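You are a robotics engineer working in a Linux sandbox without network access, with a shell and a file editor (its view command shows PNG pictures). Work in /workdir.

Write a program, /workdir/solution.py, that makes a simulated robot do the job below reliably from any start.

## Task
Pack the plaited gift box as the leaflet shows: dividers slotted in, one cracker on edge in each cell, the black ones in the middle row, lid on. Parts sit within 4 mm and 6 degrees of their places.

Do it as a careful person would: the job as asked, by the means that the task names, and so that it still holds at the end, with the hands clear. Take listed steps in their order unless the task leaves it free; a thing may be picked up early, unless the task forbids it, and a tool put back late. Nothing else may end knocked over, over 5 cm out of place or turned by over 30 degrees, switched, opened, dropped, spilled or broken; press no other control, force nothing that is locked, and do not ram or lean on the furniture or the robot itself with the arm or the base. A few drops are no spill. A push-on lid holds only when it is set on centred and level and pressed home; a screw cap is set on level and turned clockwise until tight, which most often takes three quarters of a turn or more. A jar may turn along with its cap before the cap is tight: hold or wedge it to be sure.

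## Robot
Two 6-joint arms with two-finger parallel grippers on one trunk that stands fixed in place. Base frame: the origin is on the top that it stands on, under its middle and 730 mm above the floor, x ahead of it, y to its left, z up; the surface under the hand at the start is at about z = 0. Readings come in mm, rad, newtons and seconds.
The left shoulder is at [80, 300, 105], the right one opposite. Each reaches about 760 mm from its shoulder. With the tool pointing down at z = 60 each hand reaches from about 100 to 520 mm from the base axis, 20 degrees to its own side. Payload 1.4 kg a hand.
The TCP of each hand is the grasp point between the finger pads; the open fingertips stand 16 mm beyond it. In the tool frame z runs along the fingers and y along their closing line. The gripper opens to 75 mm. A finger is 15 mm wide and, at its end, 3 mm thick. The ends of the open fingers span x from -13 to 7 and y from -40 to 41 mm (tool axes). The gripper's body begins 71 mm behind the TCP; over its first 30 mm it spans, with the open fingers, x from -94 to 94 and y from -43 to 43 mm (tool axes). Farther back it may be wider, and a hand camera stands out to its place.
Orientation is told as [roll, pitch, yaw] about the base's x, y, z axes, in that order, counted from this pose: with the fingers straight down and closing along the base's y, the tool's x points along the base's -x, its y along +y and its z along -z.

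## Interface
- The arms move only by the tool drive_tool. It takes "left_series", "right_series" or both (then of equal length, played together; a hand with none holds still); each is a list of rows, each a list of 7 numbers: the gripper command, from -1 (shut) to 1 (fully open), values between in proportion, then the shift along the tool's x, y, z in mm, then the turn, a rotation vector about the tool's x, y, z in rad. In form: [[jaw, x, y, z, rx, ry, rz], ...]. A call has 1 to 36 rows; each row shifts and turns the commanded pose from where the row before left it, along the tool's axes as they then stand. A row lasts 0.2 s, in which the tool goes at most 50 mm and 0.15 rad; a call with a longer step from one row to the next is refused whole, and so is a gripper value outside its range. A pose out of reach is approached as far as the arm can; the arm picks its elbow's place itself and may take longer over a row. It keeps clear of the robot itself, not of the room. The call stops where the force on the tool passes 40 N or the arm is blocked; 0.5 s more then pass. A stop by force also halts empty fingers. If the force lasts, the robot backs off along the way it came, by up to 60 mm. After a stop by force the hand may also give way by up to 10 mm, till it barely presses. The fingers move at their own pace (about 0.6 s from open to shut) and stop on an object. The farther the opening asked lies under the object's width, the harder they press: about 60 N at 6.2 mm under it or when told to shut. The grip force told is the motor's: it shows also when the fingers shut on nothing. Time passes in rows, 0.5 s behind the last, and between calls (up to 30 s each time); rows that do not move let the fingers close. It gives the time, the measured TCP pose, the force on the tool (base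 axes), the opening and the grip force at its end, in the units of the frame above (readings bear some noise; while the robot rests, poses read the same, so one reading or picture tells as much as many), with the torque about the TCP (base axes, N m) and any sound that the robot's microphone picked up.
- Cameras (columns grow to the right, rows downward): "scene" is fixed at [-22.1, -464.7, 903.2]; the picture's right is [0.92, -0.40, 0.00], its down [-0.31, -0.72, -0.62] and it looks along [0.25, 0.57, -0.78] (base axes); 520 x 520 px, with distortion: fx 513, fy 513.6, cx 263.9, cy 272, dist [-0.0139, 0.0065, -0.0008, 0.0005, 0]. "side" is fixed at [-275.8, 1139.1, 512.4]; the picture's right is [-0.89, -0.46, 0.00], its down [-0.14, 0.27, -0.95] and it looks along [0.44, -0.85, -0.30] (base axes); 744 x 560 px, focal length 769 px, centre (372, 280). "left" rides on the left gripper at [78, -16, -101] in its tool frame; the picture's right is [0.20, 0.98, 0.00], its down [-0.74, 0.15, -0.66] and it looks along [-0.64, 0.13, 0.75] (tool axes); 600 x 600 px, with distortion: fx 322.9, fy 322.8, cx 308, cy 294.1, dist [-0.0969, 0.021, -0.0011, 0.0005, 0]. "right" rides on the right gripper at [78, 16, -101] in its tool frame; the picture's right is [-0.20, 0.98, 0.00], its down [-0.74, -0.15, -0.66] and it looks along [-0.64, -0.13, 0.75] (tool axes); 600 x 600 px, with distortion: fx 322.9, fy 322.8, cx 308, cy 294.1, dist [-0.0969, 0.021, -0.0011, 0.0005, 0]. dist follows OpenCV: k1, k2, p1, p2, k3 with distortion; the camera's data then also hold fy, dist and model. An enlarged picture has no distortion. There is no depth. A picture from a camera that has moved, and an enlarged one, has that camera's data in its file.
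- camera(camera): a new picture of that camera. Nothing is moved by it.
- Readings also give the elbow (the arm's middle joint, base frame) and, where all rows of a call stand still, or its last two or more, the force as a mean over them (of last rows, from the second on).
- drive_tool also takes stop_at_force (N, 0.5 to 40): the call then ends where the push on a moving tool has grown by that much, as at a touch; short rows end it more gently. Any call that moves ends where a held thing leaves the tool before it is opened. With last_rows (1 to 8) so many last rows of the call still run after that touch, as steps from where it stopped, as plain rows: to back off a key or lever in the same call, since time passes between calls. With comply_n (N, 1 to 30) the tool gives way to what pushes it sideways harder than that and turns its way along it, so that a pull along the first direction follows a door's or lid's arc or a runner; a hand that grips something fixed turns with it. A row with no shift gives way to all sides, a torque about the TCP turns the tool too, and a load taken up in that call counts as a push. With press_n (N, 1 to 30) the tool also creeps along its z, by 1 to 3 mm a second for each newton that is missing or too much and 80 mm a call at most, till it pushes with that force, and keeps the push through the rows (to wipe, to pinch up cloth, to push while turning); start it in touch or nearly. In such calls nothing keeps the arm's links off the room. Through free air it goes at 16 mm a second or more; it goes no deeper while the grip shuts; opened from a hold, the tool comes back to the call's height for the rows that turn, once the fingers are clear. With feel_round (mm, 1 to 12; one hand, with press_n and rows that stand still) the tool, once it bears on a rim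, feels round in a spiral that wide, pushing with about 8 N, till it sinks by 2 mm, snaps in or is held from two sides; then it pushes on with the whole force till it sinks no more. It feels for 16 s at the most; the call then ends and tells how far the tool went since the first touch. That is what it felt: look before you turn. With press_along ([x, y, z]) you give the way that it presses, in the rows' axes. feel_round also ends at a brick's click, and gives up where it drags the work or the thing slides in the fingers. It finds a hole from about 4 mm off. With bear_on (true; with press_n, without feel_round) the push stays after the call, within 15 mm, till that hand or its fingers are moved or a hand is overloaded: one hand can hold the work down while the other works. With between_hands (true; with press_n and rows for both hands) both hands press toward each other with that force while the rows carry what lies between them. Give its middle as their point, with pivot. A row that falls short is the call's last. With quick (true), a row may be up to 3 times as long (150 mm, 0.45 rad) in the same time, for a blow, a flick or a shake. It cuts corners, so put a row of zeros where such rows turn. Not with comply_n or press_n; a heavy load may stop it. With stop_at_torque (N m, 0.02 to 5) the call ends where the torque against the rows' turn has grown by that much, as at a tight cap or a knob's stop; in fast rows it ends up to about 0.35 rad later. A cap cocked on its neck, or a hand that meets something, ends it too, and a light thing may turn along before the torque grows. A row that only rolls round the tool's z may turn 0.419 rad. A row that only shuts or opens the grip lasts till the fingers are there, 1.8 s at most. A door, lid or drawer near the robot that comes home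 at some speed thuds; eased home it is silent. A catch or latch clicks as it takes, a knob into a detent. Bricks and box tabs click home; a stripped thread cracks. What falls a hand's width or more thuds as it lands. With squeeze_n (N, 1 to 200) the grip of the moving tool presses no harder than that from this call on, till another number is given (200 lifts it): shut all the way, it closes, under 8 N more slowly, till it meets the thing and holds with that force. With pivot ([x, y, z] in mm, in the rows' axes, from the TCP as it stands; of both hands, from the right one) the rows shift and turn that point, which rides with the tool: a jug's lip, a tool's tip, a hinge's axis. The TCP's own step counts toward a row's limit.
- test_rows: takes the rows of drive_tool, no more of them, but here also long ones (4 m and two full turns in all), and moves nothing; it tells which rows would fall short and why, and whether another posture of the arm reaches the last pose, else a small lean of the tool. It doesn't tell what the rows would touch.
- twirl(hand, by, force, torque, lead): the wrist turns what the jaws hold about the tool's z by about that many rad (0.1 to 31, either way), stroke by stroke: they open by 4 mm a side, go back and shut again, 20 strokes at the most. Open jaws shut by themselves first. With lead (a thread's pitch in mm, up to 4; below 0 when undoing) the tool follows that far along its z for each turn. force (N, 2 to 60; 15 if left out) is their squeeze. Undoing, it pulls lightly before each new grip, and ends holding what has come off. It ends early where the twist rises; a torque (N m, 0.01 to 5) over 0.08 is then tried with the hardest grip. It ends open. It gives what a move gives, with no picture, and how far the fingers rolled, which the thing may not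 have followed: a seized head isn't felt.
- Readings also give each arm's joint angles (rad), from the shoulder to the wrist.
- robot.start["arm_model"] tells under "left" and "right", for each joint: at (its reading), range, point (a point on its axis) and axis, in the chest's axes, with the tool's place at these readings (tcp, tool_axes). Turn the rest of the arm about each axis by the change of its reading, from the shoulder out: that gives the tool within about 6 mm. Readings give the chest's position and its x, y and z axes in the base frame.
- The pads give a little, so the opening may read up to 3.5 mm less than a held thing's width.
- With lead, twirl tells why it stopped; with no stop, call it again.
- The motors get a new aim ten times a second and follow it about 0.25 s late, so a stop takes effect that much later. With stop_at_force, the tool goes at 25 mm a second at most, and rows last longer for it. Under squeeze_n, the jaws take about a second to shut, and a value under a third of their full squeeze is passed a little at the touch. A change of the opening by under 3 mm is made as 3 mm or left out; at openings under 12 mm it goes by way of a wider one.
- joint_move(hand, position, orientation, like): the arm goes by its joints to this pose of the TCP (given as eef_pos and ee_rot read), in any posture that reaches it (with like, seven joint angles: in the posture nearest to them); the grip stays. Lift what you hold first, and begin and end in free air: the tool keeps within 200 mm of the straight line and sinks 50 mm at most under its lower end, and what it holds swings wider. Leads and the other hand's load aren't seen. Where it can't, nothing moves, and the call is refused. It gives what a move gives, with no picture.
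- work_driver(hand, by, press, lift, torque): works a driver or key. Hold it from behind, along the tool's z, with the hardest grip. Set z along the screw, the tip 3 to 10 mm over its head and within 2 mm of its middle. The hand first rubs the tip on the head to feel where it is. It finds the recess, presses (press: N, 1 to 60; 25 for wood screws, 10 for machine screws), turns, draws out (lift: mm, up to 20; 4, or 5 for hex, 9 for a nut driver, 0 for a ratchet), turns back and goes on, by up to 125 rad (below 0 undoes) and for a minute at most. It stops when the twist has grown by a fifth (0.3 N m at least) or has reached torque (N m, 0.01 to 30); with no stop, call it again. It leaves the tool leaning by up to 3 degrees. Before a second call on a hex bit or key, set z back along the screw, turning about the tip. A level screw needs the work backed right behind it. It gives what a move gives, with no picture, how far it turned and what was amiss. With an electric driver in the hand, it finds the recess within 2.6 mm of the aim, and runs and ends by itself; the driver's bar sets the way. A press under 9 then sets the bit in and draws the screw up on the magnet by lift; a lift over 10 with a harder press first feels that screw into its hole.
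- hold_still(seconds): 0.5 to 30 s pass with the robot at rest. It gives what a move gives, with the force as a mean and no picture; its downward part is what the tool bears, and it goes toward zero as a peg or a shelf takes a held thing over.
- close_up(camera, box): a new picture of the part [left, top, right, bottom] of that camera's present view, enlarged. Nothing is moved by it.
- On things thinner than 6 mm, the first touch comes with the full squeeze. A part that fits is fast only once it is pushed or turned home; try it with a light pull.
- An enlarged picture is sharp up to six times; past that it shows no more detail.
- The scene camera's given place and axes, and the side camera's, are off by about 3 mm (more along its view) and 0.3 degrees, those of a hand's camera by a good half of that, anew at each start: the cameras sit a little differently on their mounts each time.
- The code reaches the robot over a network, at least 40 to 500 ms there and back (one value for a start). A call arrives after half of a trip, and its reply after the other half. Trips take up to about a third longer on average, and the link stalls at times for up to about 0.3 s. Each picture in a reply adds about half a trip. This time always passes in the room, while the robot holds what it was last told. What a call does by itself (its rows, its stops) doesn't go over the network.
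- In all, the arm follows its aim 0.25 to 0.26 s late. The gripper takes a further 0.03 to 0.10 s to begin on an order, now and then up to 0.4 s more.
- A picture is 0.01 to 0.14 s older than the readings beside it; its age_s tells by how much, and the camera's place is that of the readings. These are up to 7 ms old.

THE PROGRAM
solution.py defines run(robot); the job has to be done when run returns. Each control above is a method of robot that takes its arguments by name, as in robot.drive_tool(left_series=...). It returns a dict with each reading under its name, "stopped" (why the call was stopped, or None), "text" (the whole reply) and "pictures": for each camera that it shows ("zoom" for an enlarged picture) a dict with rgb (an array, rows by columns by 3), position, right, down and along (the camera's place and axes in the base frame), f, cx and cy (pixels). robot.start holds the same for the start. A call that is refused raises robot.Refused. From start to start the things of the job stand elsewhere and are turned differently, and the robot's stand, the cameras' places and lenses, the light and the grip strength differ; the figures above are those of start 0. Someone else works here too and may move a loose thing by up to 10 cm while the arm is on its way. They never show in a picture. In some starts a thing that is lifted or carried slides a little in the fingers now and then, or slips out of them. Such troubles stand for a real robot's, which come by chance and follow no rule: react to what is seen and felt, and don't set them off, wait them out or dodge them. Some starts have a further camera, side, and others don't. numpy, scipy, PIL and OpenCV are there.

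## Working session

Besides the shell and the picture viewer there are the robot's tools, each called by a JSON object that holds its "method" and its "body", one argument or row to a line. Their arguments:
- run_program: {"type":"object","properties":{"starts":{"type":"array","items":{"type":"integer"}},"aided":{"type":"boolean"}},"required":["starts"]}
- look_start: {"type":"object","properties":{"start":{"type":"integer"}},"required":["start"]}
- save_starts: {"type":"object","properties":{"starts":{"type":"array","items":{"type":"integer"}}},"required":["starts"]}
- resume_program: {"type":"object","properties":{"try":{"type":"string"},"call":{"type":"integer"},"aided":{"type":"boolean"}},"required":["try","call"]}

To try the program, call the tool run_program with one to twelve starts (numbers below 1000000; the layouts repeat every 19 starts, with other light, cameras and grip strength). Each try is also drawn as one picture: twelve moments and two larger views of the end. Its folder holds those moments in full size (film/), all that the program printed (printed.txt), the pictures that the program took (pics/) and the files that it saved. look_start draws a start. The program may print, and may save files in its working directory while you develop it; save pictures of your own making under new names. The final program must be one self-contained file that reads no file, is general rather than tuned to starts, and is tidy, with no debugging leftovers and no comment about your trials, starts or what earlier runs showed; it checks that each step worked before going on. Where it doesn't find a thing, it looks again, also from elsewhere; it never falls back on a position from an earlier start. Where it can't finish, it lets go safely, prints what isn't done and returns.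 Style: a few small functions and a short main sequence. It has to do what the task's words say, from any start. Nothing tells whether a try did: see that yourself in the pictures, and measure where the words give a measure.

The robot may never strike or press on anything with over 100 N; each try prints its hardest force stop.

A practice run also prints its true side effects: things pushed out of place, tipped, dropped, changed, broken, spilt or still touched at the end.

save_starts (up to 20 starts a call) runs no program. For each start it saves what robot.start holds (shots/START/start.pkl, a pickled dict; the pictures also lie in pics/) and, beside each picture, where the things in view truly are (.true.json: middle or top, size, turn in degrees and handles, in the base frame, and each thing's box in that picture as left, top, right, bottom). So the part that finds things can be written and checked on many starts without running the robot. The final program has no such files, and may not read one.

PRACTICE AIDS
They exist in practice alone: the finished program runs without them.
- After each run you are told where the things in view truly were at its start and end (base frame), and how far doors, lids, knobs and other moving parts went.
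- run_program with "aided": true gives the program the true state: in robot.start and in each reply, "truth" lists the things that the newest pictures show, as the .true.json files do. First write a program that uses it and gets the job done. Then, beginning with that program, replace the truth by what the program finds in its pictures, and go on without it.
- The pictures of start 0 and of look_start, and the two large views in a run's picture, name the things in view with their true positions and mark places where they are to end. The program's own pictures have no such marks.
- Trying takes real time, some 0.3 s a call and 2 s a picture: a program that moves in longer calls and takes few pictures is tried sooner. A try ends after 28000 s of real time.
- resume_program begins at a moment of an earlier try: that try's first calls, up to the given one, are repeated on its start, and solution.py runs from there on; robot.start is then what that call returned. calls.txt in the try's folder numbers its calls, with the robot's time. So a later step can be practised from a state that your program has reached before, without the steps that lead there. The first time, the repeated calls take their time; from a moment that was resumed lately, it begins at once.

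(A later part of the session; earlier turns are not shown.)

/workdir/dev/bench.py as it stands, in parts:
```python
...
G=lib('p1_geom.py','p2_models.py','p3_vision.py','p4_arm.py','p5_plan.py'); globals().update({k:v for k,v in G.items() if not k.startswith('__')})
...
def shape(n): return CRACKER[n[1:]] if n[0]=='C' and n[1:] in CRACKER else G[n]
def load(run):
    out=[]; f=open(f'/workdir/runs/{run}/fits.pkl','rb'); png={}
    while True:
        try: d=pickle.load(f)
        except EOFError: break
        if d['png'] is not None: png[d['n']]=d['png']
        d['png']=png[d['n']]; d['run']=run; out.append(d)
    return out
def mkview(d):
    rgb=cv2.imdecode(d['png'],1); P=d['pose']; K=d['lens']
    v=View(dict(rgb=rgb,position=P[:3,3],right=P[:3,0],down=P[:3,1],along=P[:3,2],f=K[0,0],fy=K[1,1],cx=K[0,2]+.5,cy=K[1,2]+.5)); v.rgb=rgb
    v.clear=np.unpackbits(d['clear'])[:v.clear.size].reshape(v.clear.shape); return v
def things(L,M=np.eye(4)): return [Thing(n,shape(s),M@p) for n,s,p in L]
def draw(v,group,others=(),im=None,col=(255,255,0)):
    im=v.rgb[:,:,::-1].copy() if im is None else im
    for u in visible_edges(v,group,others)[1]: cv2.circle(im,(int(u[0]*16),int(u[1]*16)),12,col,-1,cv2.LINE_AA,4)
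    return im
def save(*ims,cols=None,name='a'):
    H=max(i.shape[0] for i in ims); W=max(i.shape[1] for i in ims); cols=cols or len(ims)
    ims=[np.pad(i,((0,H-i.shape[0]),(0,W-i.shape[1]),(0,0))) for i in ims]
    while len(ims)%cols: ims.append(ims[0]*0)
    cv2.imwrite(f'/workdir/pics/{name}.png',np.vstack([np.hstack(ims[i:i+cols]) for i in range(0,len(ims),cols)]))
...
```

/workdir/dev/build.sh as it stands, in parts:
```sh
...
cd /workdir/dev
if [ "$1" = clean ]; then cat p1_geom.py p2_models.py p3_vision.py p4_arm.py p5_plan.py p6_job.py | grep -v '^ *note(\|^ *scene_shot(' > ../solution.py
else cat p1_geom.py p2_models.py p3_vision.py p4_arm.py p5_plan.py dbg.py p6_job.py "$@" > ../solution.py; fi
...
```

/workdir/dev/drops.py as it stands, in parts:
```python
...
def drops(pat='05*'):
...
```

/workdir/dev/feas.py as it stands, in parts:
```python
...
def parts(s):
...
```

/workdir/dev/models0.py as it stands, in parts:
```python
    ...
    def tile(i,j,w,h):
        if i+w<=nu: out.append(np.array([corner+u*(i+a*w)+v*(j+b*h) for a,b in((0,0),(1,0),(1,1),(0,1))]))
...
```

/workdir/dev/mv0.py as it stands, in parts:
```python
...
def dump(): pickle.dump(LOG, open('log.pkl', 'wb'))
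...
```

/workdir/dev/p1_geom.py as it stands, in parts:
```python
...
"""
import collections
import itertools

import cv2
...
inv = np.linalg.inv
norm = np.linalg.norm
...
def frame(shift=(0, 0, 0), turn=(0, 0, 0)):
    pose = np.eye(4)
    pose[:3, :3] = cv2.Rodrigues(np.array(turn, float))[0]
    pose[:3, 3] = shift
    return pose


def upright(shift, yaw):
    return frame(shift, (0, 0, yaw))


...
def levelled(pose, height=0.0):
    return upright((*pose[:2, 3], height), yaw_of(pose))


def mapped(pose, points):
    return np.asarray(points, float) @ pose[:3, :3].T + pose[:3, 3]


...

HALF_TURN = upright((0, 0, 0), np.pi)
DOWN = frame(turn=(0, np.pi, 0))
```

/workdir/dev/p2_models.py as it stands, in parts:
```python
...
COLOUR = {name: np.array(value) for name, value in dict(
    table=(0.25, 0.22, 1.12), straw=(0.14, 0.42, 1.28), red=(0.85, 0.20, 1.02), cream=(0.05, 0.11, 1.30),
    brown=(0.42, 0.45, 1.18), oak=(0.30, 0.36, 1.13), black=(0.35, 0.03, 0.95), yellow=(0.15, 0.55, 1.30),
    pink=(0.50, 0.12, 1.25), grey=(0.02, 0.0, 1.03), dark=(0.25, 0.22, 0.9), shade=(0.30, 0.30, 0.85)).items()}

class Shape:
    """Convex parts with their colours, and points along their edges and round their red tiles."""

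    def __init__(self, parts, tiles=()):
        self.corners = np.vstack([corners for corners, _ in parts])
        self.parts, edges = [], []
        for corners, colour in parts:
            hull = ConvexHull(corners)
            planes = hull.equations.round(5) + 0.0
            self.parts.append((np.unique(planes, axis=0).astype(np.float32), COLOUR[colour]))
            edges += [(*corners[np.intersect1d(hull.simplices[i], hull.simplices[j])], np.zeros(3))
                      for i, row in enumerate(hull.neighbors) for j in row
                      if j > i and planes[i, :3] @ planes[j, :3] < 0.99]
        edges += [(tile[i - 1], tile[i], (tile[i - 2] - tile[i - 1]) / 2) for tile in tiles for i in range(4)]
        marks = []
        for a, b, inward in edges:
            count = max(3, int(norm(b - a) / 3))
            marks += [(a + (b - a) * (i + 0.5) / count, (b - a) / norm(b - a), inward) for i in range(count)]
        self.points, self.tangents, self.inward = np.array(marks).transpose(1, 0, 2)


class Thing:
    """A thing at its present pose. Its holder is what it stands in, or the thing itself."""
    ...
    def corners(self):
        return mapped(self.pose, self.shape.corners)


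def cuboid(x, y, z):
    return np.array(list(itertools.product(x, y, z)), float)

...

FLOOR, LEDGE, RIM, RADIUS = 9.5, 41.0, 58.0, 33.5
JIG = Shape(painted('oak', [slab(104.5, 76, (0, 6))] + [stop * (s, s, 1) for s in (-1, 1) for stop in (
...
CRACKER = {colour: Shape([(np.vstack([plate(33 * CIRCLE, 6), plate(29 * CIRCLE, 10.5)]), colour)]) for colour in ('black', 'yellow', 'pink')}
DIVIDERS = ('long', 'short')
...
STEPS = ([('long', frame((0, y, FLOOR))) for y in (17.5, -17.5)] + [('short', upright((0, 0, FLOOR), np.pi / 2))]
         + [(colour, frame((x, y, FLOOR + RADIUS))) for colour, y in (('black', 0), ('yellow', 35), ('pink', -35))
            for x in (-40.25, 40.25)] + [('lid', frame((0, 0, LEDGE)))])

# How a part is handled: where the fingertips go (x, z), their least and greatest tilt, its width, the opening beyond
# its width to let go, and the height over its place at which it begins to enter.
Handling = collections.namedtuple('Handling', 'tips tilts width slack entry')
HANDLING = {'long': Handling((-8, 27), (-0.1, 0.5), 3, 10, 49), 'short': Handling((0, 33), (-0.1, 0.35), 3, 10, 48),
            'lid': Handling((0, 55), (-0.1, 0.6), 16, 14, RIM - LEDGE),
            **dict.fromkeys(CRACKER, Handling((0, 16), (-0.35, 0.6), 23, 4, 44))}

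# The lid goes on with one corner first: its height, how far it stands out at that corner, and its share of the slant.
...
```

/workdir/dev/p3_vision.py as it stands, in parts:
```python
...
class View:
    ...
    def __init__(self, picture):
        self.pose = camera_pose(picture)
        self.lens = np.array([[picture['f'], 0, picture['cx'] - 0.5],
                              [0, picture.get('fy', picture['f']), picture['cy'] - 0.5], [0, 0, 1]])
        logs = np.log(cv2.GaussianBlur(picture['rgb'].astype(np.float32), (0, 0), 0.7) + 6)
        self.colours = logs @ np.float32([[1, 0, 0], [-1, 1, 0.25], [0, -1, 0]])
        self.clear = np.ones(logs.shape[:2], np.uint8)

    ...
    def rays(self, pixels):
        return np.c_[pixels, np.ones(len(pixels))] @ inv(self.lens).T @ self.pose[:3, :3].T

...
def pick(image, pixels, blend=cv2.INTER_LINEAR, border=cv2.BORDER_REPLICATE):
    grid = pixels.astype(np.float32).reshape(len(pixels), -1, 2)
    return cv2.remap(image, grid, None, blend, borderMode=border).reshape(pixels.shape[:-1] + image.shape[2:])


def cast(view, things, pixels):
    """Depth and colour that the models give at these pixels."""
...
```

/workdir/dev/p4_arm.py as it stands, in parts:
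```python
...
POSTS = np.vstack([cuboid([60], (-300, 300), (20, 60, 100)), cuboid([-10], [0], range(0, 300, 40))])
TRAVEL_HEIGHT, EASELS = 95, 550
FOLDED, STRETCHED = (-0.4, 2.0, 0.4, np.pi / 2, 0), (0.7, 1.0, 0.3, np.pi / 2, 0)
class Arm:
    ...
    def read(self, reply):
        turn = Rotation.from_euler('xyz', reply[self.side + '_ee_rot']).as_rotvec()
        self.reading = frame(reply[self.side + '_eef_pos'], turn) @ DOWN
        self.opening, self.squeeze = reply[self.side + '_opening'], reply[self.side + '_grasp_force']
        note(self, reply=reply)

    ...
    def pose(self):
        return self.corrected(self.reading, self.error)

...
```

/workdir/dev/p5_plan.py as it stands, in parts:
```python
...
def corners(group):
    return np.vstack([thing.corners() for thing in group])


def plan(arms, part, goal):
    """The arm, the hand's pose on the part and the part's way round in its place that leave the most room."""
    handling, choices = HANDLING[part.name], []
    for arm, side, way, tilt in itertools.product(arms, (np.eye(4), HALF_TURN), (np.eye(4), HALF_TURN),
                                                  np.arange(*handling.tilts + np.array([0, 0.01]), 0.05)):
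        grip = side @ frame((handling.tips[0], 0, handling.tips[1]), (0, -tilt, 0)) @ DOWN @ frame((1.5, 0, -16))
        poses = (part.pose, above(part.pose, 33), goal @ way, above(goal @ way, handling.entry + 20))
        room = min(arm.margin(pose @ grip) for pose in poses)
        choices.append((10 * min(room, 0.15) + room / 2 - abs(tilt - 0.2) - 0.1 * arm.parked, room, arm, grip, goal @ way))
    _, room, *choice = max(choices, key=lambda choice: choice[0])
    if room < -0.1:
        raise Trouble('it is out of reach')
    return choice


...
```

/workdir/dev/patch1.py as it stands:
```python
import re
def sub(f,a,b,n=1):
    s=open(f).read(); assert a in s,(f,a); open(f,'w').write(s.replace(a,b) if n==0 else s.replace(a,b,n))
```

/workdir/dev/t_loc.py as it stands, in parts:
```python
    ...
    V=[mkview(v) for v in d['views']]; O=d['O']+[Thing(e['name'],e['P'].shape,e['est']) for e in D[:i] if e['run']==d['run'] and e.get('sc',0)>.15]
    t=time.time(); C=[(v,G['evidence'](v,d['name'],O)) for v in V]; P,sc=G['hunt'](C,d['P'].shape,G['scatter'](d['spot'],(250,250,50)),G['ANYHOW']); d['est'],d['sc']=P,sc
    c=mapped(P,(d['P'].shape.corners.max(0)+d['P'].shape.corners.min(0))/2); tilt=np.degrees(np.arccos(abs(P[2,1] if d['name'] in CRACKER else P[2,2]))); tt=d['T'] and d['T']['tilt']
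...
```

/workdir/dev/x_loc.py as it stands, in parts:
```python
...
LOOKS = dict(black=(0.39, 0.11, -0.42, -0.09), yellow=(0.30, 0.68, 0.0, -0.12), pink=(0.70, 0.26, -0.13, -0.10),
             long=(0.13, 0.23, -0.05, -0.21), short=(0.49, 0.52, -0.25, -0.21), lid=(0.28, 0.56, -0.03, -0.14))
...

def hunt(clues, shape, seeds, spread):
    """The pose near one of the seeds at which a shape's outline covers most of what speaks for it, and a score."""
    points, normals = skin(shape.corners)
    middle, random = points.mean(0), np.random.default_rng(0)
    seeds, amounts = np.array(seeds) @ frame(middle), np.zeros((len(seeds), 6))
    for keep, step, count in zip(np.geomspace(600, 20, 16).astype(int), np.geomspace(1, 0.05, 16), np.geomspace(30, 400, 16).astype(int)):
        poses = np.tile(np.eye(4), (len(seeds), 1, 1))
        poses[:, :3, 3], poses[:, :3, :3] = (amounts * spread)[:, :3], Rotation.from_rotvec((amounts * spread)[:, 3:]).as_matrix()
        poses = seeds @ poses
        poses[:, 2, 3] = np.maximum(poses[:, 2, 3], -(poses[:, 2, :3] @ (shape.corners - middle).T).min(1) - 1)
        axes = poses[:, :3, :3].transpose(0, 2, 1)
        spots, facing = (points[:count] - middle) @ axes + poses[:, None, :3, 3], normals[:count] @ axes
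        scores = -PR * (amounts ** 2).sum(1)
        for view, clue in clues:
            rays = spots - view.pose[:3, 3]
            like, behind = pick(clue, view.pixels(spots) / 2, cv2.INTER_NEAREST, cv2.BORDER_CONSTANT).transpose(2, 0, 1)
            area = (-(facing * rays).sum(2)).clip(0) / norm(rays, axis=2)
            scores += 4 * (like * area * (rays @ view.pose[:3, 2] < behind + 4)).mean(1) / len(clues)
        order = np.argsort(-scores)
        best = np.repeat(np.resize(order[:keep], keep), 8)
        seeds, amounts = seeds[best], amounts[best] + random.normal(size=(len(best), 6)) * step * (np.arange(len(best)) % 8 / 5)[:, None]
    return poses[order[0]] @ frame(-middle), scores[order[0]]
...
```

View /workdir/pics/a.png

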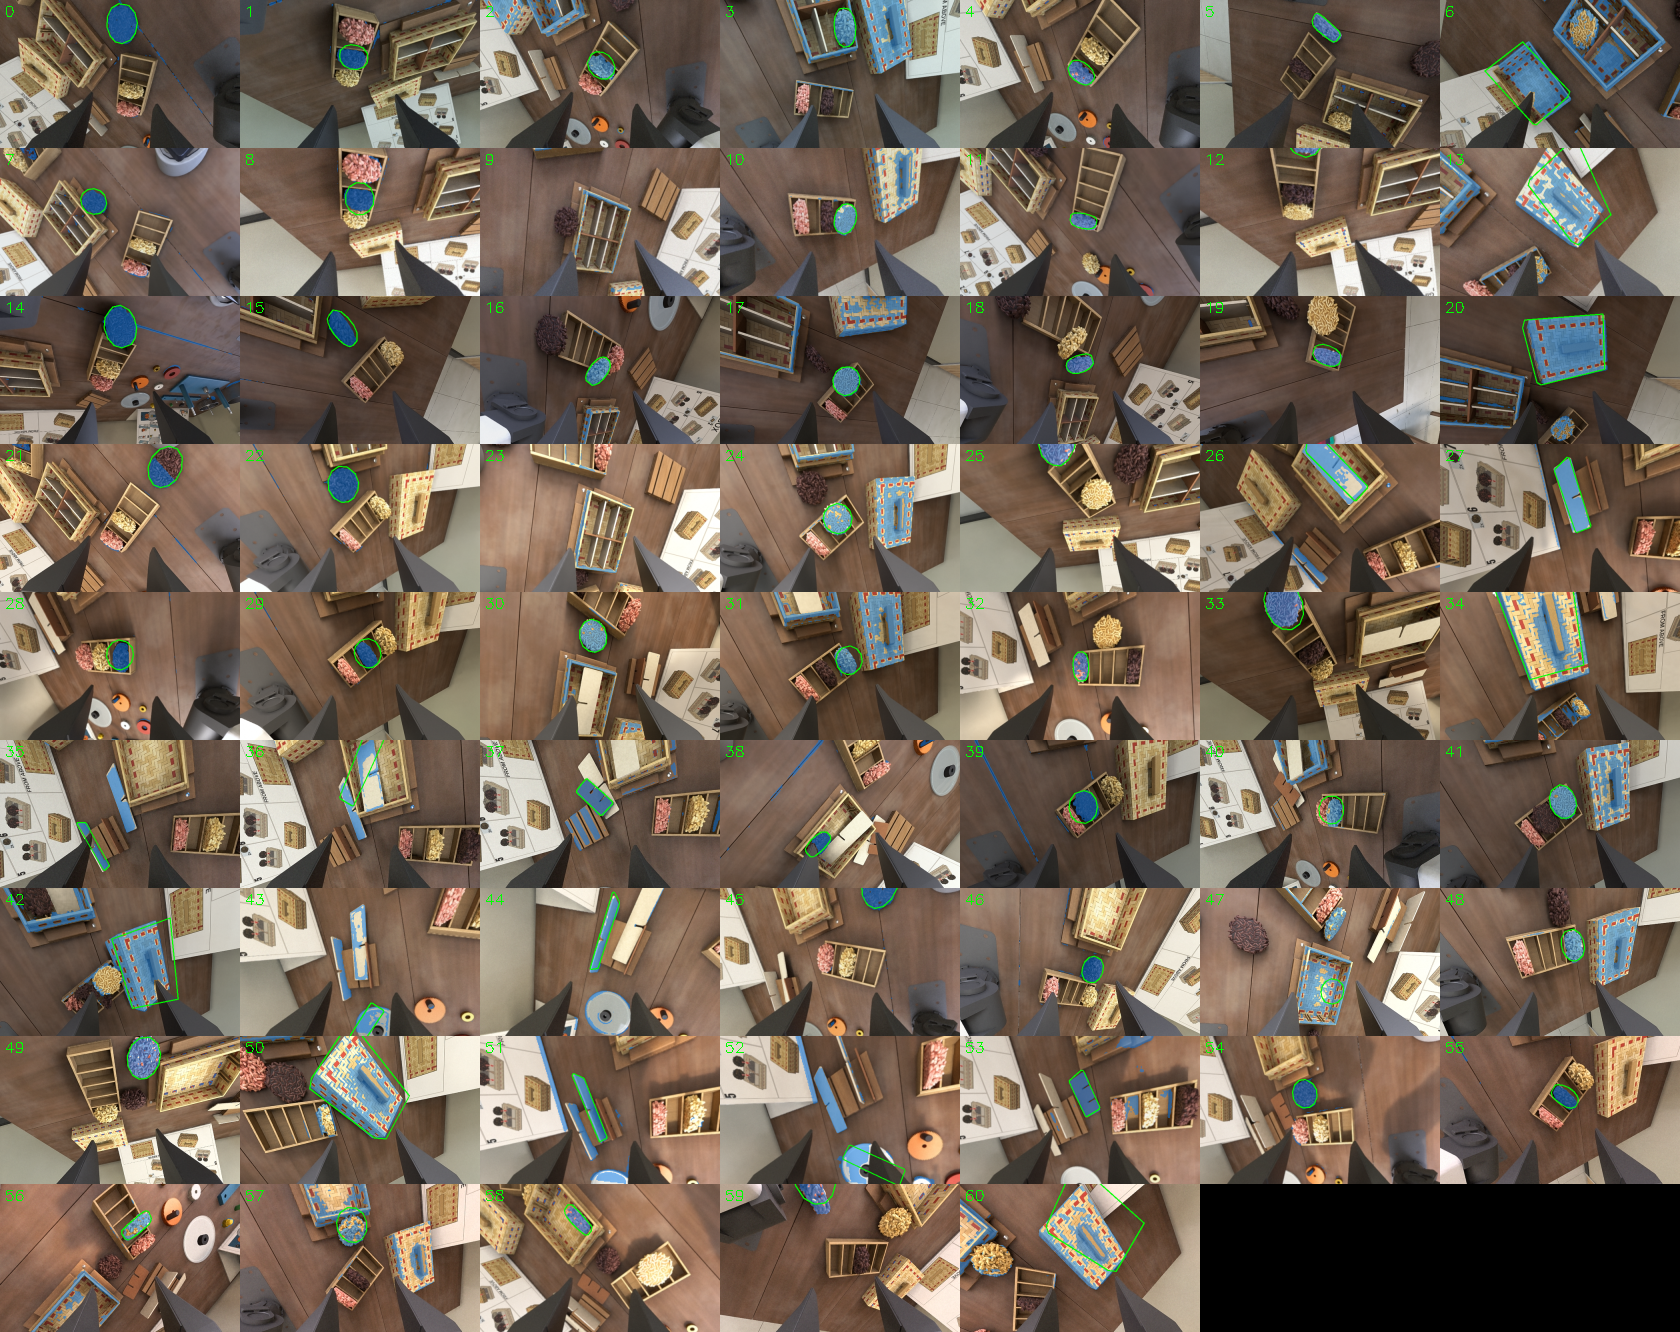

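```bash
cd /workdir/dev; cat > /tmp/gt.py <<'E'
from drops import *
exec(open('x_loc.py').read(),G)
D=drops('05[012]*'); out=[]
def poses_for(d):
    sh=d['P'].shape; mid=(sh.corners.max(0)+sh.corners.min(0))/2; T=d['T']; t=np.radians(T['tilt']); L=[]
    for az in np.arange(0,2*np.pi,np.pi/18):
        if d['name'] in CRACKER: L.append(upright(d['C'],az)@frame(turn=(np.pi/2-t,0,0))@frame(-mid))
        else:
            for ax in np.arange(0,np.pi*2,np.pi/6): L.append(upright(d['C'],az)@frame(turn=(t*np.cos(ax),t*np.sin(ax),0))@frame(-mid))
    return L
for i,d in enumerate(D):
    if not d['T']: continue
    V=[mkview(v) for v in d['views']]; O=d['O']+[Thing(e['name'],e['P'].shape,e['gt']) for e in D[:i] if e['run']==d['run'] and 'gt' in e and e.get('kind')!='put']
    if d.get('kind')=='put': P=levelled(d['goal']); P[:3,3]=d['C']-(0,0,22*(d['name'] in DIVIDERS)); sc=1
    else:
        C=[(v,G['evidence'](v,d['name'],O)) for v in V]; P,sc=G['hunt'](C,d['P'].shape,poses_for(d),np.array([1,1,1,.02,.02,.02])*.6)
    d['gt']=P; out.append(dict(i=i,P=P,O=[(t.name,[k for k in ('BOX','JIG','LID','LONG','SHORT','BLOCK','STAND') if G[k] is t.shape][:1] or ['C'+t.name],t.pose) for t in O]))
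pickle.dump(out,open('gt.pkl','wb')); print(len(out),len(D))
E
PYTHONPATH=.:$PYTHONPATH python3 /tmp/gt.py
cat > /tmp/feat.py <<'E'
from drops import *
exec(open('x_loc.py').read(),G); ev=G['evened']
D=drops('05[012]*'); out=[]
for g in pickle.load(open('gt.pkl','rb')):
    d=D[g['i']]; O=things([(n,s[0],p) for n,s,p in g['O']]); part=Thing(d['name'],d['P'].shape,g['P'])
    if d.get('kind')=='put' and d['name'] in DIVIDERS: continue
    for vv in d['views']:
        view=mkview(vv); light=view.colours[...,2]
        grain=cv2.GaussianBlur(abs(light-cv2.GaussianBlur(light,(0,0),3)),(0,0),2)
        seen=np.dstack([ev(cv2.GaussianBlur(view.colours,(0,0),1.5)),np.log(9*cv2.medianBlur(grain,5)+.05)/10])[::2,::2]; size=seen.shape[:2]; seen=seen.reshape(-1,4)
        px=2.*np.indices(size)[::-1].reshape(2,-1).T; depth,known=cast(view,O,px); known=ev(known); rays,eye=view.rays(px),view.pose[:3,3]
        ground=eye+rays*np.minimum(depth,eye[2]/np.maximum(-rays[:,2],.01))[:,None]
        valid=(view.clear[::2,::2].ravel()>0)&(abs(ground[:,0]-305)<245)&(abs(ground[:,1])<800)
        seen[:,:3]-=np.median((seen[:,:3]-known)[valid],0); lab=(known*(100,10,20)).round().sum(1); mu=np.zeros((len(seen),4)); sd=mu+1
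        for l in np.unique(lab[valid]):
            h=lab==l; m=np.median(seen[h&valid],0); mu[h]=m; sd[h]=1.48*np.median(abs(seen[h&valid]-m),0)
        M=np.uint8(cast(view,[part],px)[0]<np.minimum(depth,9e3)).reshape(size); k=lambda n:np.ones((n,n),np.uint8)
        fg=np.flatnonzero(cv2.erode(M,k(3)).ravel()&valid); o=cv2.dilate(M,k(7)).ravel()==0; near=np.flatnonzero((cv2.dilate(M,k(31)).ravel()>0)&o&valid); far=np.flatnonzero(o&valid&(norm(ground[:,:2]-d['spot'][:2],axis=1)<250))
        if len(fg)<30 or len(near)<30: continue
        r=np.random.default_rng(0); idx=np.r_[r.choice(fg,100),r.choice(near,100),r.choice(far,100)]
        nb=np.clip(idx[:,None]+np.array([0,2,-2,2*size[1],-2*size[1]]),0,len(seen)-1)
        out.append((d['name'],seen[idx],mu[nb],sd[nb],known[nb]))
pickle.dump(out,open('/tmp/F.pkl','wb')); print(len(out))
E
PYTHONPATH=.:$PYTHONPATH python3 /tmp/feat.py
cat > /tmp/tune.py <<'E'
import pickle,numpy as np
from scipy.optimize import minimize
np.set_printoptions(precision=3,suppress=True)
F=pickle.load(open('/tmp/F.pkl','rb'))
L0=dict(black=(0.39, 0.11, -0.42, -0.09), yellow=(0.30, 0.68, 0.0, -0.12), pink=(0.70, 0.26, -0.13, -0.10),long=(0.13, 0.23, -0.05, -0.21), short=(0.49, 0.52, -0.25, -0.21), lid=(0.28, 0.56, -0.03, -0.14))
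y=np.r_[np.ones(100),-np.ones(200)]
for n in L0:
    X,MU,SD,KN=(np.array([f[k] for f in F if f[0]==n],np.float32) for k in (1,2,3,4))
    def ld(x,m,s): return -5*np.log1p((((x-m)/s)**2).sum(-1)/6)-np.log(s).sum(-1)
    R=ld(X[:,:,None],MU,np.hypot(SD,[.025,.03,.04,.03])).max(2)
    def E(p): return np.tanh((ld(X,p[:4],np.exp(p[4:8]))-np.logaddexp(R,p[8]))/2)
    p0=np.r_[L0[n],np.log([.07,.09,.15,.06]),3]
    f=lambda p:(np.r_[np.full(100,1.5),np.ones(200)]*(E(p)-y)**2).mean()
    r=minimize(f,p0,method='Powell',options=dict(xtol=1e-2,ftol=1e-3)); e=E(r.x); m=lambda e:np.r_[e[:,:100].mean(),np.percentile(e[:,:100].mean(1),10),e[:,100:200].mean(),e[:,200:].mean()]
    print(n,len(X),'%.2f->%.2f'%(f(p0),r.fun),r.x[:4],np.exp(r.x[4:8]),'%.1f'%r.x[8],m(e).round(2))
E
python3 /tmp/tune.py
```

```text
96 96
248
black 72 0.14->0.13 [ 0.399  0.141 -0.449 -0.098] [0.054 0.076 0.097 0.059] 2.2 [ 0.85  0.64 -0.93 -0.95]
yellow 66 0.39->0.33 [ 0.311  0.734 -0.037 -0.104] [0.074 0.101 0.116 0.043] 2.0 [ 0.56  0.15 -0.84 -0.89]
pink 60 0.38->0.27 [ 0.763  0.263 -0.12  -0.109] [0.141 0.067 0.115 0.04 ] 3.2 [ 0.65 -0.09 -0.95 -0.95]
long 23 0.46->0.36 [ 0.196  0.338  0.049 -0.225] [0.065 0.1   0.162 0.076] 3.4 [ 0.61  0.15 -0.82 -0.9 ]
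short 6 0.13->0.07 [ 0.505  0.394 -0.266 -0.196] [0.04  0.048 0.044 0.027] 1.5 [ 0.9   0.82 -0.96 -0.95]
lid 21 0.78->0.65 [ 0.416  0.522 -0.047 -0.164] [0.188 0.092 0.16  0.046] 0.4 [ 0.46 -0.07 -0.66 -0.81]
```

```bash
cd /workdir/dev; cat > /tmp/p.py <<'E'
s=open('x_loc.py').read()
a=s.index('LOOKS ='); b=s.index('def hunt')
s=s[:a]+'''LOOKS = {'black': ((0.40, 0.14, -0.45, -0.10), (0.055, 0.075, 0.10, 0.06)), 'yellow': ((0.31, 0.73, -0.04, -0.105), (0.075, 0.10, 0.115, 0.045)),
         'pink': ((0.75, 0.26, -0.12, -0.11), (0.14, 0.065, 0.115, 0.04)), 'long': ((0.18, 0.31, 0.03, -0.225), (0.065, 0.10, 0.17, 0.075)),
         'short': ((0.50, 0.43, -0.28, -0.2), (0.045, 0.065, 0.10, 0.05)), 'lid': ((0.38, 0.53, -0.04, -0.16), (0.17, 0.09, 0.16, 0.045))}
MIX = np.float32([[1, 0, 0], [-1, 1, 0.25], [0, -1, 0]])
FL, PEN, SUP = 2.3, 0.3, 0.01

def evened(colours):
    """Colours with the cameras' bleaching of bright places undone."""
    return np.log(-np.log(1 - np.exp(colours @ inv(MIX)).clip(1, 258) / 266)) @ MIX

def likelihood(seen, mean, spread):
    return -5 * np.log1p((((seen - mean) / spread) ** 2).sum(-1) / 6) - np.log(spread).sum(-1)

def evidence(view, name, others):
    """At half size: how much each pixel speaks for the part and against the known things, and the depth of those."""
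    light = view.colours[..., 2]
    grain = cv2.medianBlur(cv2.GaussianBlur(abs(light - cv2.GaussianBlur(light, (0, 0), 3)), (0, 0), 2), 5)
    seen = np.dstack([evened(cv2.GaussianBlur(view.colours, (0, 0), 1.5)), np.log(9 * grain + 0.05) / 10])[::2, ::2]
    pixels = 2.0 * np.indices(seen.shape[:2])[::-1].reshape(2, -1).T
    depth, known, rays = (values.reshape(seen.shape[:2] + (-1,)) for values in (*cast(view, others, pixels), view.rays(pixels)))
    ground = view.pose[:3, 3] + rays * np.minimum(depth, view.pose[2, 3] / np.maximum(-rays[..., 2:], 0.01))
    valid = (view.clear[::2, ::2] > 0) & (abs(ground[..., :2] - (305, 0)) < (EASELS - 305, 800)).all(2)
    seen[..., :3] -= np.median((seen[..., :3] - evened(known))[valid], axis=0)
    surfaces, rest = (known @ (100, 10, 20)).round(), np.full(valid.shape, FL)
    for surface in np.unique(surfaces[valid]):
        samples, near = seen[valid & (surfaces == surface)], cv2.dilate(np.uint8(surfaces == surface), np.ones((5, 5))) > 0
        mean = np.median(samples, axis=0)
        spread = np.hypot(1.48 * np.median(abs(samples - mean), axis=0), 0.03)
        rest[near] = np.maximum(rest[near], likelihood(seen[near], mean, spread))
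    return np.float32(np.dstack([valid * np.tanh((likelihood(seen, *LOOKS[name]) - rest) / 2), np.minimum(depth, 9e3)]))

def clearance(points, things):
    """How far each point lies outside of the things and above the table."""
    room = points[..., 2]
    for thing in things:
        local = mapped(inv(thing.pose), points).astype(np.float32).reshape(-1, 3).T
        for planes, _ in thing.shape.parts:
            room = np.minimum(room, (planes[:, :3] @ local + planes[:, 3:]).max(0).reshape(room.shape))
    return room

'''+s[b:]
s=s.replace("def hunt(clues, shape, seeds, spread):","def hunt(clues, shape, seeds, spread, others=None):")
s=s.replace("        order = np.argsort","""        if others is not None:
            room = clearance(spots[:, :120], others)
            scores -= PEN * (-room - 1).clip(0).mean(1) + SUP * (room.min(1) - 3).clip(0)
        order = np.argsort""")
open('x_loc.py','w').write(s)
s=open('t_loc.py').read()
s=s.replace("; d['est'],d['sc']=P,sc","\n    P,sc=G['hunt'](C,d['P'].shape,[P],G['ANYHOW'],[o for o in O if norm((o.pose-P)[:2,3])<200]); d['est'],d['sc']=P,sc")
open('t_loc.py','w').write(s)
E
python3 /tmp/p.py; PYTHONPATH=.:$PYTHONPATH python3 t_loc.py '05[01]*'
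```

```text
0bl 0.93 1,0,-2 t1/0 | 1bl 0.64 9,1,-7 t87/90 | 2ye 0.35 3,0,0 t75/90 | 3ye 0.55 5,-1,0 t89/90 | 4pi 0.73 3,2,-3 t80/90 | 5pi 0.72 -1,-2,-3 t73/81 | 6li 0.48 3,0,2 t29/24 | 7bl 0.80 3,-4,-8 t35/54 | 8bl 0.68 17,0,-15 t34/90 | 9ye 0.21 1,10,-2 t86/87 | 10ye 0.32 5,-3,-1 t34/27 | 11pi 0.64 2,1,-1 t89/90 | 12pi 0.58 3,-2,-9 t18/52 | 13li 0.63 3,-4,1 t2/0 | 14bl 0.76 0,4,-1 t61/59 | 15bl 0.75 1,-1,-2 t87/80 | 16ye 0.26 5,-1,-5 t78/77 | 17ye 0.61 0,-2,1 t11/0 | 18pi 0.67 3,1,-2 t87/89 | 19pi 0.71 2,-2,-4 t80/90 | 20li 0.64 2,-6,0 t1/0 | 21bl 0.57 0,0,-2 t0/0 | 22bl 1.07 2,1,-7 t17/26 | 23ye 0.35 3,-2,1 t83/90 | 24ye 0.19 6,-7,-15 t64/0 | 25pi 0.77 -2,-3,-3 t50/54 | 26lo 0.68 0,1,-5 t86/90 | 27lo 1.13 -1,1,0 t85/90 | 28bl 0.65 10,1,-11 t49/90 | 29bl 0.61 12,2,-8 t29/90 | 30ye 0.86 2,-1,-1 t3/0 | 31ye 0.38 12,2,-7 t80/89 | 32pi 0.78 2,5,1 t84/90 | 33pi 0.89 4,0,-10 t8/57 | 34li 0.08 96,168,-17 t89/0 | 35lo 0.57 1,-2,-10 t83/55 | 36lo 0.74 0,1,-1 t89/89 | 37sh 1.03 3,0,-1 t70/72 | 38bl 0.47 -1,-2,-3 t62/55 | 39bl 0.65 1,-1,-2 t26/28 | 40ye 0.10 1,0,-7 t84/90 | 41ye 0.42 3,-1,2 t27/23 | 42li 0.39 18,-13,-13 t27/17 | 43lo 0.62 8,5,-9 t84/68 | 44lo 0.36 3,1,-1 t11/0 | 45bl 0.58 -1,-1,-2 t0/0 | 46bl 0.94 5,-1,-3 t75/90 | 47ye 0.39 3,2,-1 t67/66 | 48ye 0.46 19,-2,-12 t34/90 | 49pi 1.18 4,-1,-6 t14/20 | 50li 0.53 -1,1,-13 t2/17 | 51lo 0.36 -31,203,-27 t66/0 | 52lo 0.71 -4,6,-1 t78/59 | 53sh 1.19 -6,4,-1 t89/90 | 54bl 0.91 -1,3,-2 t0/0 | 55bl 0.71 3,3,-7 t81/90 | 56ye 0.27 6,12,-6 t77/90 | 57ye 0.84 2,4,-6 t41/49 | 58pi 0.45 1,-1,-2 t88/90 | 59pi 0.31 4,21,-22 t5/90 | 60li 0.56 2,8,3 t2/0 2.1s
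```

```bash
cd /workdir/dev; cat > t_one.py <<'E'
from drops import *
exec(open('x_loc.py').read(),G)
D=drops('05[012]*'); GT={g['i']:g for g in pickle.load(open('gt.pkl','rb'))}; ims=[]
for i in eval(sys.argv[1]):
    d=D[i]; O=things([(n,s[0],p) for n,s,p in GT[i]['O']]); V=[mkview(v) for v in d['views']]; C=[(v,G['evidence'](v,d['name'],O)) for v in V]
    near=[o for o in O if norm((o.pose-GT[i]['P'])[:2,3])<200]; P,sc=G['hunt'](C,d['P'].shape,[GT[i]['P']],G['ANYHOW'],near)
    print(i,[round(v['sc'],2) for v in d['views']],[(v.pose[:3,3]-d['C']).round() for v in V],G['clearance'](mapped(P,d['P'].shape.corners),near).min().round())
    for v,e in C:
        im=draw(v,near,col=(255,255,0)); e=cv2.resize(e[...,0],(600,600)); im[e>0]=im[e>0]//2+np.uint8((120,60,0))
        for Q,c in ((P,(0,255,0)),(GT[i]['P'],(0,0,255))): cv2.polylines(im,[cv2.convexHull(v.pixels(mapped(Q,d['P'].shape.corners)).astype(np.int32))],True,c,1)
        x,y=(v.pixels(d['C']).clip(90,510)).astype(int); ims.append(cv2.resize(im[y-90:y+90,x-90:x+90],(240,240)))
save(*ims,cols=6)
E
PYTHONPATH=.:$PYTHONPATH python3 t_one.py 8,29,33,48,12,35
```

```text
8 [np.float64(0.38), np.float64(0.37), np.float64(0.35)] [array([-165.,   24.,  231.]), array([-197.,  -53.,  209.]), array([-231.,   32.,  168.])] -2.0
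29 [np.float64(0.42), np.float64(0.34), np.float64(0.3)] [array([-120.,   80.,  260.]), array([-214.,  -86.,  172.]), array([-244.,    4.,  179.])] -2.0
33 [np.float64(0.32), np.float64(0.31), np.float64(0.27)] [array([-68.,  45., 254.]), array([-87., -93., 226.]), array([-122.,  107.,  233.])] -0.0
48 [np.float64(0.37), np.float64(0.39), np.float64(0.4)] [array([-119.,   80.,  253.]), array([-206., -106.,  186.]), array([-236.,   12.,  188.])] -1.0
12 [np.float64(0.39), np.float64(0.36), np.float64(0.35)] [array([-69.,   8., 250.]), array([-127.,  -69.,  216.]), array([-113.,   85.,  232.])] -1.0
35 [np.float64(0.38), np.float64(0.44), np.float64(0.37)] [array([-106.,   72.,  298.]), array([-266.,    9.,  171.]), array([-133.,  234.,  188.])] -1.0
```

View /workdir/pics/a.png

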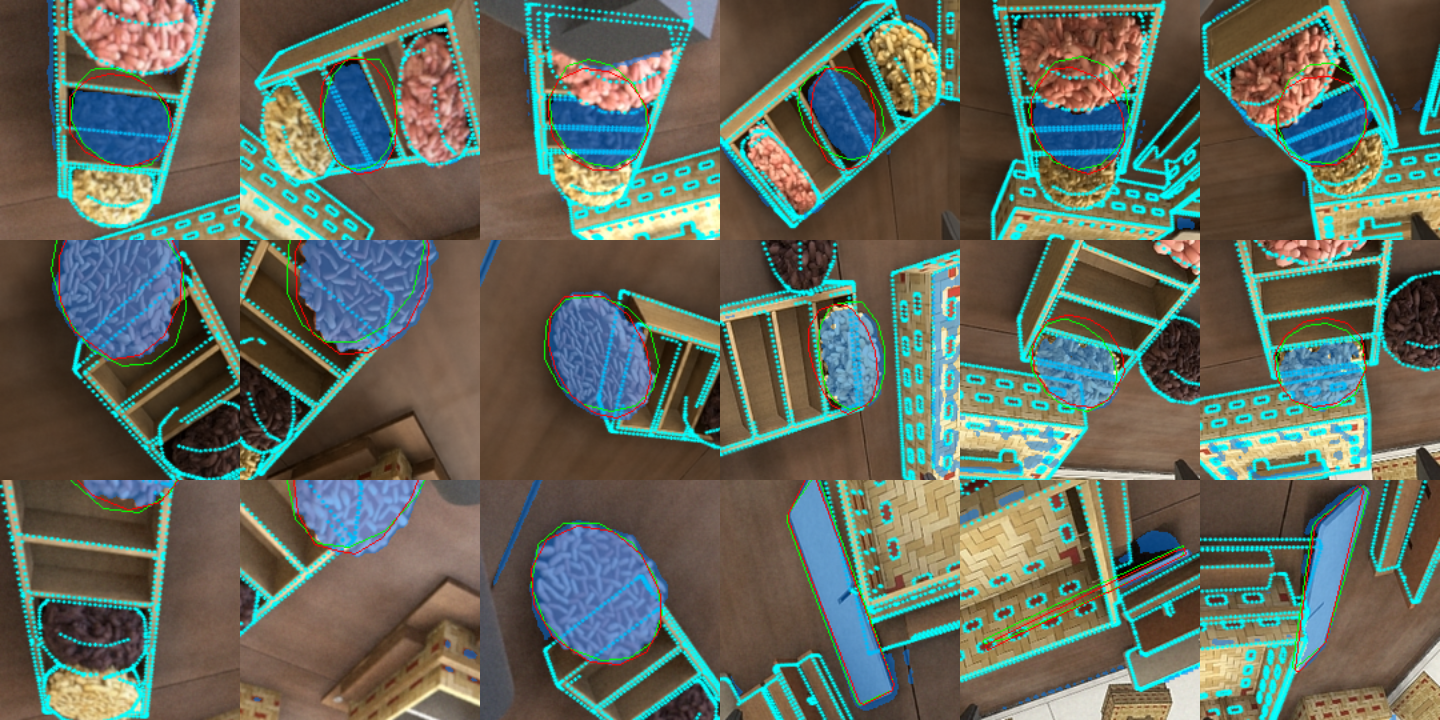

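```bash
cd /workdir/dev; mkdir -p old1; cp p*.py old1/; cat > /tmp/p.py <<'E'
from patch1 import sub
sub('p1_geom.py','import collections\nimport itertools','import collections\nimport functools\nimport itertools')
sub('p1_geom.py','''HALF_TURN = upright((0, 0, 0), np.pi)
''','''def frames(shifts, turns):
    poses = np.tile(np.eye(4), (len(shifts), 1, 1))
    poses[:, :3, 3], poses[:, :3, :3] = shifts, turns.as_matrix()
    return poses


def scatter(spot, reach, count):
    """Poses turned anyhow, within reach of a spot."""
    random = np.random.default_rng(0)
    return frames(spot + random.uniform(-1, 1, (count, 3)) * reach, Rotation.random(count, random))


BOTH_WAYS = (np.eye(4), upright((0, 0, 0), np.pi))
''')
sub('p2_models.py','''

class Shape:
    """Convex parts with their colours, and points along their edges and round their red tiles."""

    def __init__(self, parts, tiles=()):
        self.corners = np.vstack([corners for corners, _ in parts])
        self.parts, edges = [], []
        for corners, colour in parts:
            hull = ConvexHull(corners)
            planes = hull.equations.round(5) + 0.0
            self.parts.append((np.unique(planes, axis=0).astype(np.float32), COLOUR[colour]))
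''','''MIX = np.float32([[1, 0, 0], [-1, 1, 0.25], [0, -1, 0]])

# How a part looks, in evened colours and grain: the mean and the spread.
LOOKS = {'black': ((0.40, 0.14, -0.45, -0.10), (0.055, 0.075, 0.10, 0.06)),
         'yellow': ((0.31, 0.73, -0.04, -0.105), (0.075, 0.10, 0.115, 0.045)),
         'pink': ((0.75, 0.26, -0.12, -0.11), (0.14, 0.065, 0.115, 0.04)),
         'long': ((0.18, 0.31, 0.03, -0.225), (0.065, 0.10, 0.17, 0.075)),
         'short': ((0.50, 0.43, -0.28, -0.2), (0.045, 0.065, 0.10, 0.05)),
         'lid': ((0.38, 0.53, -0.04, -0.16), (0.17, 0.09, 0.16, 0.045))}


def faces(hull):
    return np.unique(hull.equations.round(5) + 0.0, axis=0).astype(np.float32)


def skin(hull, count):
    """Points spread evenly over a hull, and their normals."""
    facets = hull.points[hull.simplices]
    areas = norm(np.cross(facets[:, 1] - facets[:, 0], facets[:, 2] - facets[:, 0]), axis=1)
    shares = (np.arange(int(count))[:, None] * (0.8192, 0.6710, 0.5497) + 0.5) % 1
    index = np.searchsorted(np.cumsum(areas) / areas.sum(), shares[:, 0])
    a, b = np.sqrt(shares[:, 1:2]), shares[:, 2:]
    return (1 - a) * facets[index, 0] + a * (1 - b) * facets[index, 1] + a * b * facets[index, 2], hull.equations[index, :3]


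class Shape:
    """Convex parts with their colours, points along their edges and round their red tiles, and a cloud all over them."""

    def __init__(self, parts, tiles=()):
        self.corners = np.vstack([corners for corners, _ in parts])
        self.middle = (self.corners.min(0) + self.corners.max(0)) / 2
        self.parts, edges, skins = [], [], []
        for corners, colour in parts:
            hull = ConvexHull(corners)
            planes = hull.equations
            self.parts.append((faces(hull), COLOUR[colour]))
            skins.append(skin(hull, hull.area / 50)[0])
''')
sub('p2_models.py','''.transpose(1, 0, 2)
''','''.transpose(1, 0, 2)
        self.cloud = np.vstack([self.points[::2], *skins])
''')
sub('p2_models.py','''        return mapped(self.pose, self.shape.corners)
''','''        return mapped(self.pose, self.shape.corners)

    def middle(self):
        return mapped(self.pose, self.shape.middle)
''')
sub('p2_models.py','''# How a part is handled: where the fingertips go (x, z), their least and greatest tilt, its width, the opening beyond
# its width to let go, and the height over its place at which it begins to enter.
Handling = collections.namedtuple('Handling', 'tips tilts width slack entry')
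HANDLING = {'long': Handling((-8, 27), (-0.1, 0.5), 3, 10, 49), 'short': Handling((0, 33), (-0.1, 0.35), 3, 10, 48),
            'lid': Handling((0, 55), (-0.1, 0.6), 16, 14, RIM - LEDGE),
            **dict.fromkeys(CRACKER, Handling((0, 16), (-0.35, 0.6), 23, 4, 44))}
''','''# The places in which a holder keeps a part upright.
SEATS = ([('stand', name, frame((0, y, 5 + RADIUS))) for name in CRACKER for y in range(-56, 57, 28)]
         + [('block', name, frame((0, y, 5))) for name in DIVIDERS for y in (-38, 0, 38)]
         + [('box', other, place) for name, place in STEPS for other in (CRACKER if name in CRACKER else [name])])

# A grip, in the part's axes: the hand's pose, its way back, the part's width there, the opening on the way in,
# whether the part can be packed so, and its merit.
Grip = collections.namedtuple('Grip', 'pose back width opening packs merit')


def grips(spots, width, tilts=(-0.3, 0, 0.3), packs=False):
    """Grips with the fingertips at these poses, whose y is the closing line and whose z is the way back."""
    return [Grip(way @ spot @ frame(turn=(0, -tilt, 0)) @ DOWN @ frame((1.5, 0, -16)), (way @ spot)[:3, 2], width,
                 min(width + slack, 75), packs, slack / 30 - abs(tilt - 0.2 * packs))
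            for way in BOTH_WAYS for spot in spots for tilt in tilts for slack in (20, 10)]


def either_end(x, y, z, turn):
    return [frame((end * x, y, z), turn) @ way for end in (-1, 1) for way in BOTH_WAYS]


def divider_grips(x, z, tilt, half):
    """By the faces from above; else by the edges, or by the faces from below or from an end."""
    return (grips([frame((x, 0, z))], 3, np.arange(-0.1, tilt + 0.01, 0.05), packs=True)
            + grips(either_end(half * 0.72, 5.5, 22, (np.pi / 2, 0, 0)), 44)
            + grips(either_end(half * 0.7, 0, 17, (0, np.pi, 0)), 3)
            + grips([frame((half - 18, 0, 22), (0, np.pi / 2, 0)) @ way for way in BOTH_WAYS], 3))


# How a part is handled: its grips, the opening at which it is let go, the height over its place at which it begins
# to enter, and the turns that leave it the same.
Handling = collections.namedtuple('Handling', 'grips release entry spins', defaults=[[np.eye(4)]])
HANDLING = {'long': Handling(divider_grips(-8, 27, 0.5, 78), 13, 49), 'short': Handling(divider_grips(0, 33, 0.35, 50), 13, 48),
            'lid': Handling(grips([frame((0, 0, 55))], 16, np.arange(-0.1, 0.61, 0.05), packs=True)
                            + grips([frame((0, 57.5, 20), (0, np.pi, 0)) @ way for way in BOTH_WAYS], 3), 30, RIM - LEDGE),
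            **dict.fromkeys(CRACKER, Handling(grips([frame((0, 0, 16))], 23, np.arange(-0.35, 0.61, 0.05), packs=True)
                                              + grips([frame((0, 8, 0), (np.pi / 2, 0, 0))], 2 * RADIUS), 27, 44,
                                              [frame(turn=(0, turn, 0)) for turn in np.arange(12) * np.pi / 6]))}
''')
sub('p3_vision.py',"self.colours = logs @ np.float32([[1, 0, 0], [-1, 1, 0.25], [0, -1, 0]])","self.colours = logs @ MIX")
s=open('p3_vision.py').read().rstrip('\n')+'''


def evened(colours):
    """Colours with the cameras' bleaching of bright places undone."""
    return np.log(-np.log(1 - np.exp(colours @ inv(MIX)).clip(1, 258) / 266)) @ MIX


def likelihood(seen, mean, spread):
    return -5 * np.log1p((((seen - mean) / spread) ** 2).sum(-1) / 6) - np.log(spread).sum(-1)


def evidence(view, name, others):
    """At half size: how much each pixel speaks for a part and against the other things, and the depth of those."""
    light = view.colours[..., 2]
    grain = cv2.medianBlur(cv2.GaussianBlur(abs(light - cv2.GaussianBlur(light, (0, 0), 3)), (0, 0), 2), 5)
    seen = np.dstack([evened(cv2.GaussianBlur(view.colours, (0, 0), 1.5)), np.log(9 * grain + 0.05) / 10])[::2, ::2]
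    pixels = 2.0 * np.indices(seen.shape[:2])[::-1].reshape(2, -1).T
    depth, known, rays = (values.reshape(seen.shape[:2] + (-1,)) for values in (*cast(view, others, pixels), view.rays(pixels)))
    ground = view.pose[:3, 3] + rays * np.minimum(depth, view.pose[2, 3] / np.maximum(-rays[..., 2:], 0.01))
    valid = (view.clear[::2, ::2] > 0) & (abs(ground - TABLE_MIDDLE) < TABLE_REACH)[..., :2].all(2)
    surfaces, rest = (known @ (100, 10, 20)).round(), np.full(valid.shape, 2.3)
    if valid.any():
        seen[..., :3] -= np.median((seen[..., :3] - evened(known))[valid], axis=0)
    for surface in np.unique(surfaces[valid]):
        samples, near = seen[valid & (surfaces == surface)], cv2.dilate(np.uint8(surfaces == surface), np.ones((5, 5))) > 0
        mean = np.median(samples, axis=0)
        spread = np.hypot(1.48 * np.median(abs(samples - mean), axis=0), 0.03)
        rest[near] = np.maximum(rest[near], likelihood(seen[near], mean, spread))
    return view, np.float32(np.dstack([valid * np.tanh((likelihood(seen, *LOOKS[name]) - rest) / 2), np.minimum(depth, 9e3)]))


def coverage(view, clue, spots, normals):
    """For each set of points on a hull, how much of the evidence they cover, from about -1 to 1."""
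    rays = spots - view.pose[:3, 3]
    like, behind = pick(clue, view.pixels(spots) / 2, cv2.INTER_NEAREST, cv2.BORDER_CONSTANT).transpose(2, 0, 1)
    area = (-(normals * rays).sum(2)).clip(0) / norm(rays, axis=2)
    return 4 * (like * area * (rays @ view.pose[:3, 2] < behind + 4)).mean(1)


def hunt(clues, shape, seeds, spread, obstacles=()):
    """The pose near one of the seeds at which a shape's outline fits the evidence best, and a score.

    The rows of spread are the shifts and turns by which it may be off. It has to rest on the table or the obstacles.
    """
    hull, random = ConvexHull(shape.corners - shape.middle), np.random.default_rng(0)
    (points, normals), planes = skin(hull, 400), faces(hull)
    seeds, amounts = np.array(seeds) @ frame(shape.middle), np.zeros((len(seeds), 6))
    for keep, step, count in np.geomspace((min(60 + len(seeds) / 50, 600), 1, 30), (15, 0.05, 400), 16):
        poses = seeds @ frames((amounts @ spread)[:, :3], Rotation.from_rotvec((amounts @ spread)[:, 3:]))
        lowest = (poses[:, 2, :3] @ hull.points.T).min(1)
        poses[:, 2, 3] = np.maximum(poses[:, 2, 3], -lowest - 1)
        axes, places = poses[:, :3, :3], poses[:, None, :3, 3]
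        spots, facing = (vectors[:int(count)] @ axes.transpose(0, 2, 1) for vectors in (points, normals))
        scores = np.mean([coverage(*clue, spots + places, facing) for clue in clues], axis=0) - 0.003 * (amounts ** 2).sum(1)
        if len(obstacles) and len(poses) < 2000:
            room = (np.float32((obstacles - places) @ axes) @ planes[:, :3].T + planes[:, 3]).max(2)
            scores -= PEN * (-room - 0.5).clip(0, 4).sum(1) + SUP * (np.minimum(room.min(1), poses[:, 2, 3] + lowest) - 2).clip(0)
        best = np.repeat(np.resize(np.argsort(-scores)[:int(keep)], int(keep)), 8)
        seeds, amounts = seeds[best], amounts[best] + random.normal(size=(len(best), 6)) * step * (np.arange(len(best)) % 8 / 5)[:, None]
    return poses[best[0]] @ frame(-shape.middle), scores[best[0]]


PEN, SUP = 0.003, 0.01

'''
open('p3_vision.py','w').write(s+'\n')
sub('p2_models.py',"FLOOR, LEDGE, RIM, RADIUS =","TABLE_MIDDLE, TABLE_REACH, EASELS = np.array([305, 0, 30]), np.array([245, 750, 30]), 550\nFLOOR, LEDGE, RIM, RADIUS =")
sub('p4_arm.py',"TRAVEL_HEIGHT, EASELS = 95, 550","TRAVEL_HEIGHT = 95")
E
PYTHONPATH=. python3 /tmp/p.py
cat > t_loc.py <<'E'
from drops import *
sel=None
for a in sys.argv[2:]: exec(a,G); exec(a) if a[:3] in('sel','sho') else 0
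D=drops('05[012]*'); GT={g['i']:g for g in pickle.load(open('gt.pkl','rb'))}; out=[]; ANY=np.diag([10,10,10,.33,.33,.33]); R=[]
for i in eval(sys.argv[1]):
    d=D[i]
    if sel and d['name'] not in sel: continue
    O=things([(n,s[0],p) for n,s,p in GT[i]['O']]); C=[G['evidence'](mkview(v),d['name'],O) for v in d['views']]; sh=d['P'].shape
    t=time.time(); cl=np.vstack([mapped(o.pose,o.shape.cloud) for o in O]); c0=d['C']+(6,-6,4); cl=cl[norm(cl-c0,axis=1)<norm(sh.corners-sh.middle,axis=1).max()+20]
    P,sc=G['hunt'](C,sh,scatter(c0,25,8000)@frame(-sh.middle),ANY,cl)
    c=mapped(P,sh.middle); tilt=np.degrees(np.arccos(abs(P[2,1] if d['name'] in CRACKER else P[2,2]))); tt=d['T']['tilt']; tt=min(tt,180-tt)
    R.append((norm(c-d['C']),abs(tilt-tt),time.time()-t))
    if R[-1][0]>8 or R[-1][1]>15: out.append('%d%s %.2f %s t%.0f/%s'%(i,d['name'][:2],sc,','.join('%d'%x for x in (c-d['C']).round()),tilt,tt))
print(' | '.join(out),np.percentile(R,[50,90],axis=0))
E
sed -i 's/^def plan(arms, part, goal):/def plan(arms, part, goal):/' p5_plan.py; PYTHONPATH=.:$PYTHONPATH python3 t_loc.py 'range(61)'
```

```text
6li 0.46 3,6,7 t33/24 | 9ye 0.19 2,13,-2 t77/87 | 26lo 0.66 0,0,-8 t77/90 | 34li 0.01 -3,24,37 t47/0 | 41ye 0.34 7,-3,1 t31/23 | 42li 0.38 14,-4,-3 t38/17 | 43lo 0.59 5,8,-13 t66/68 | 46bl 0.94 16,0,-14 t23/90 | 50li 0.46 11,4,-16 t0/17 | 51lo 0.43 -1,1,-10 t16/0 | 52lo 0.76 -6,7,1 t75/59 | 59pi 0.28 3,20,-18 t13/90 [[ 3.74  4.7   1.33]
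 [13.71 16.06  2.26]]
```

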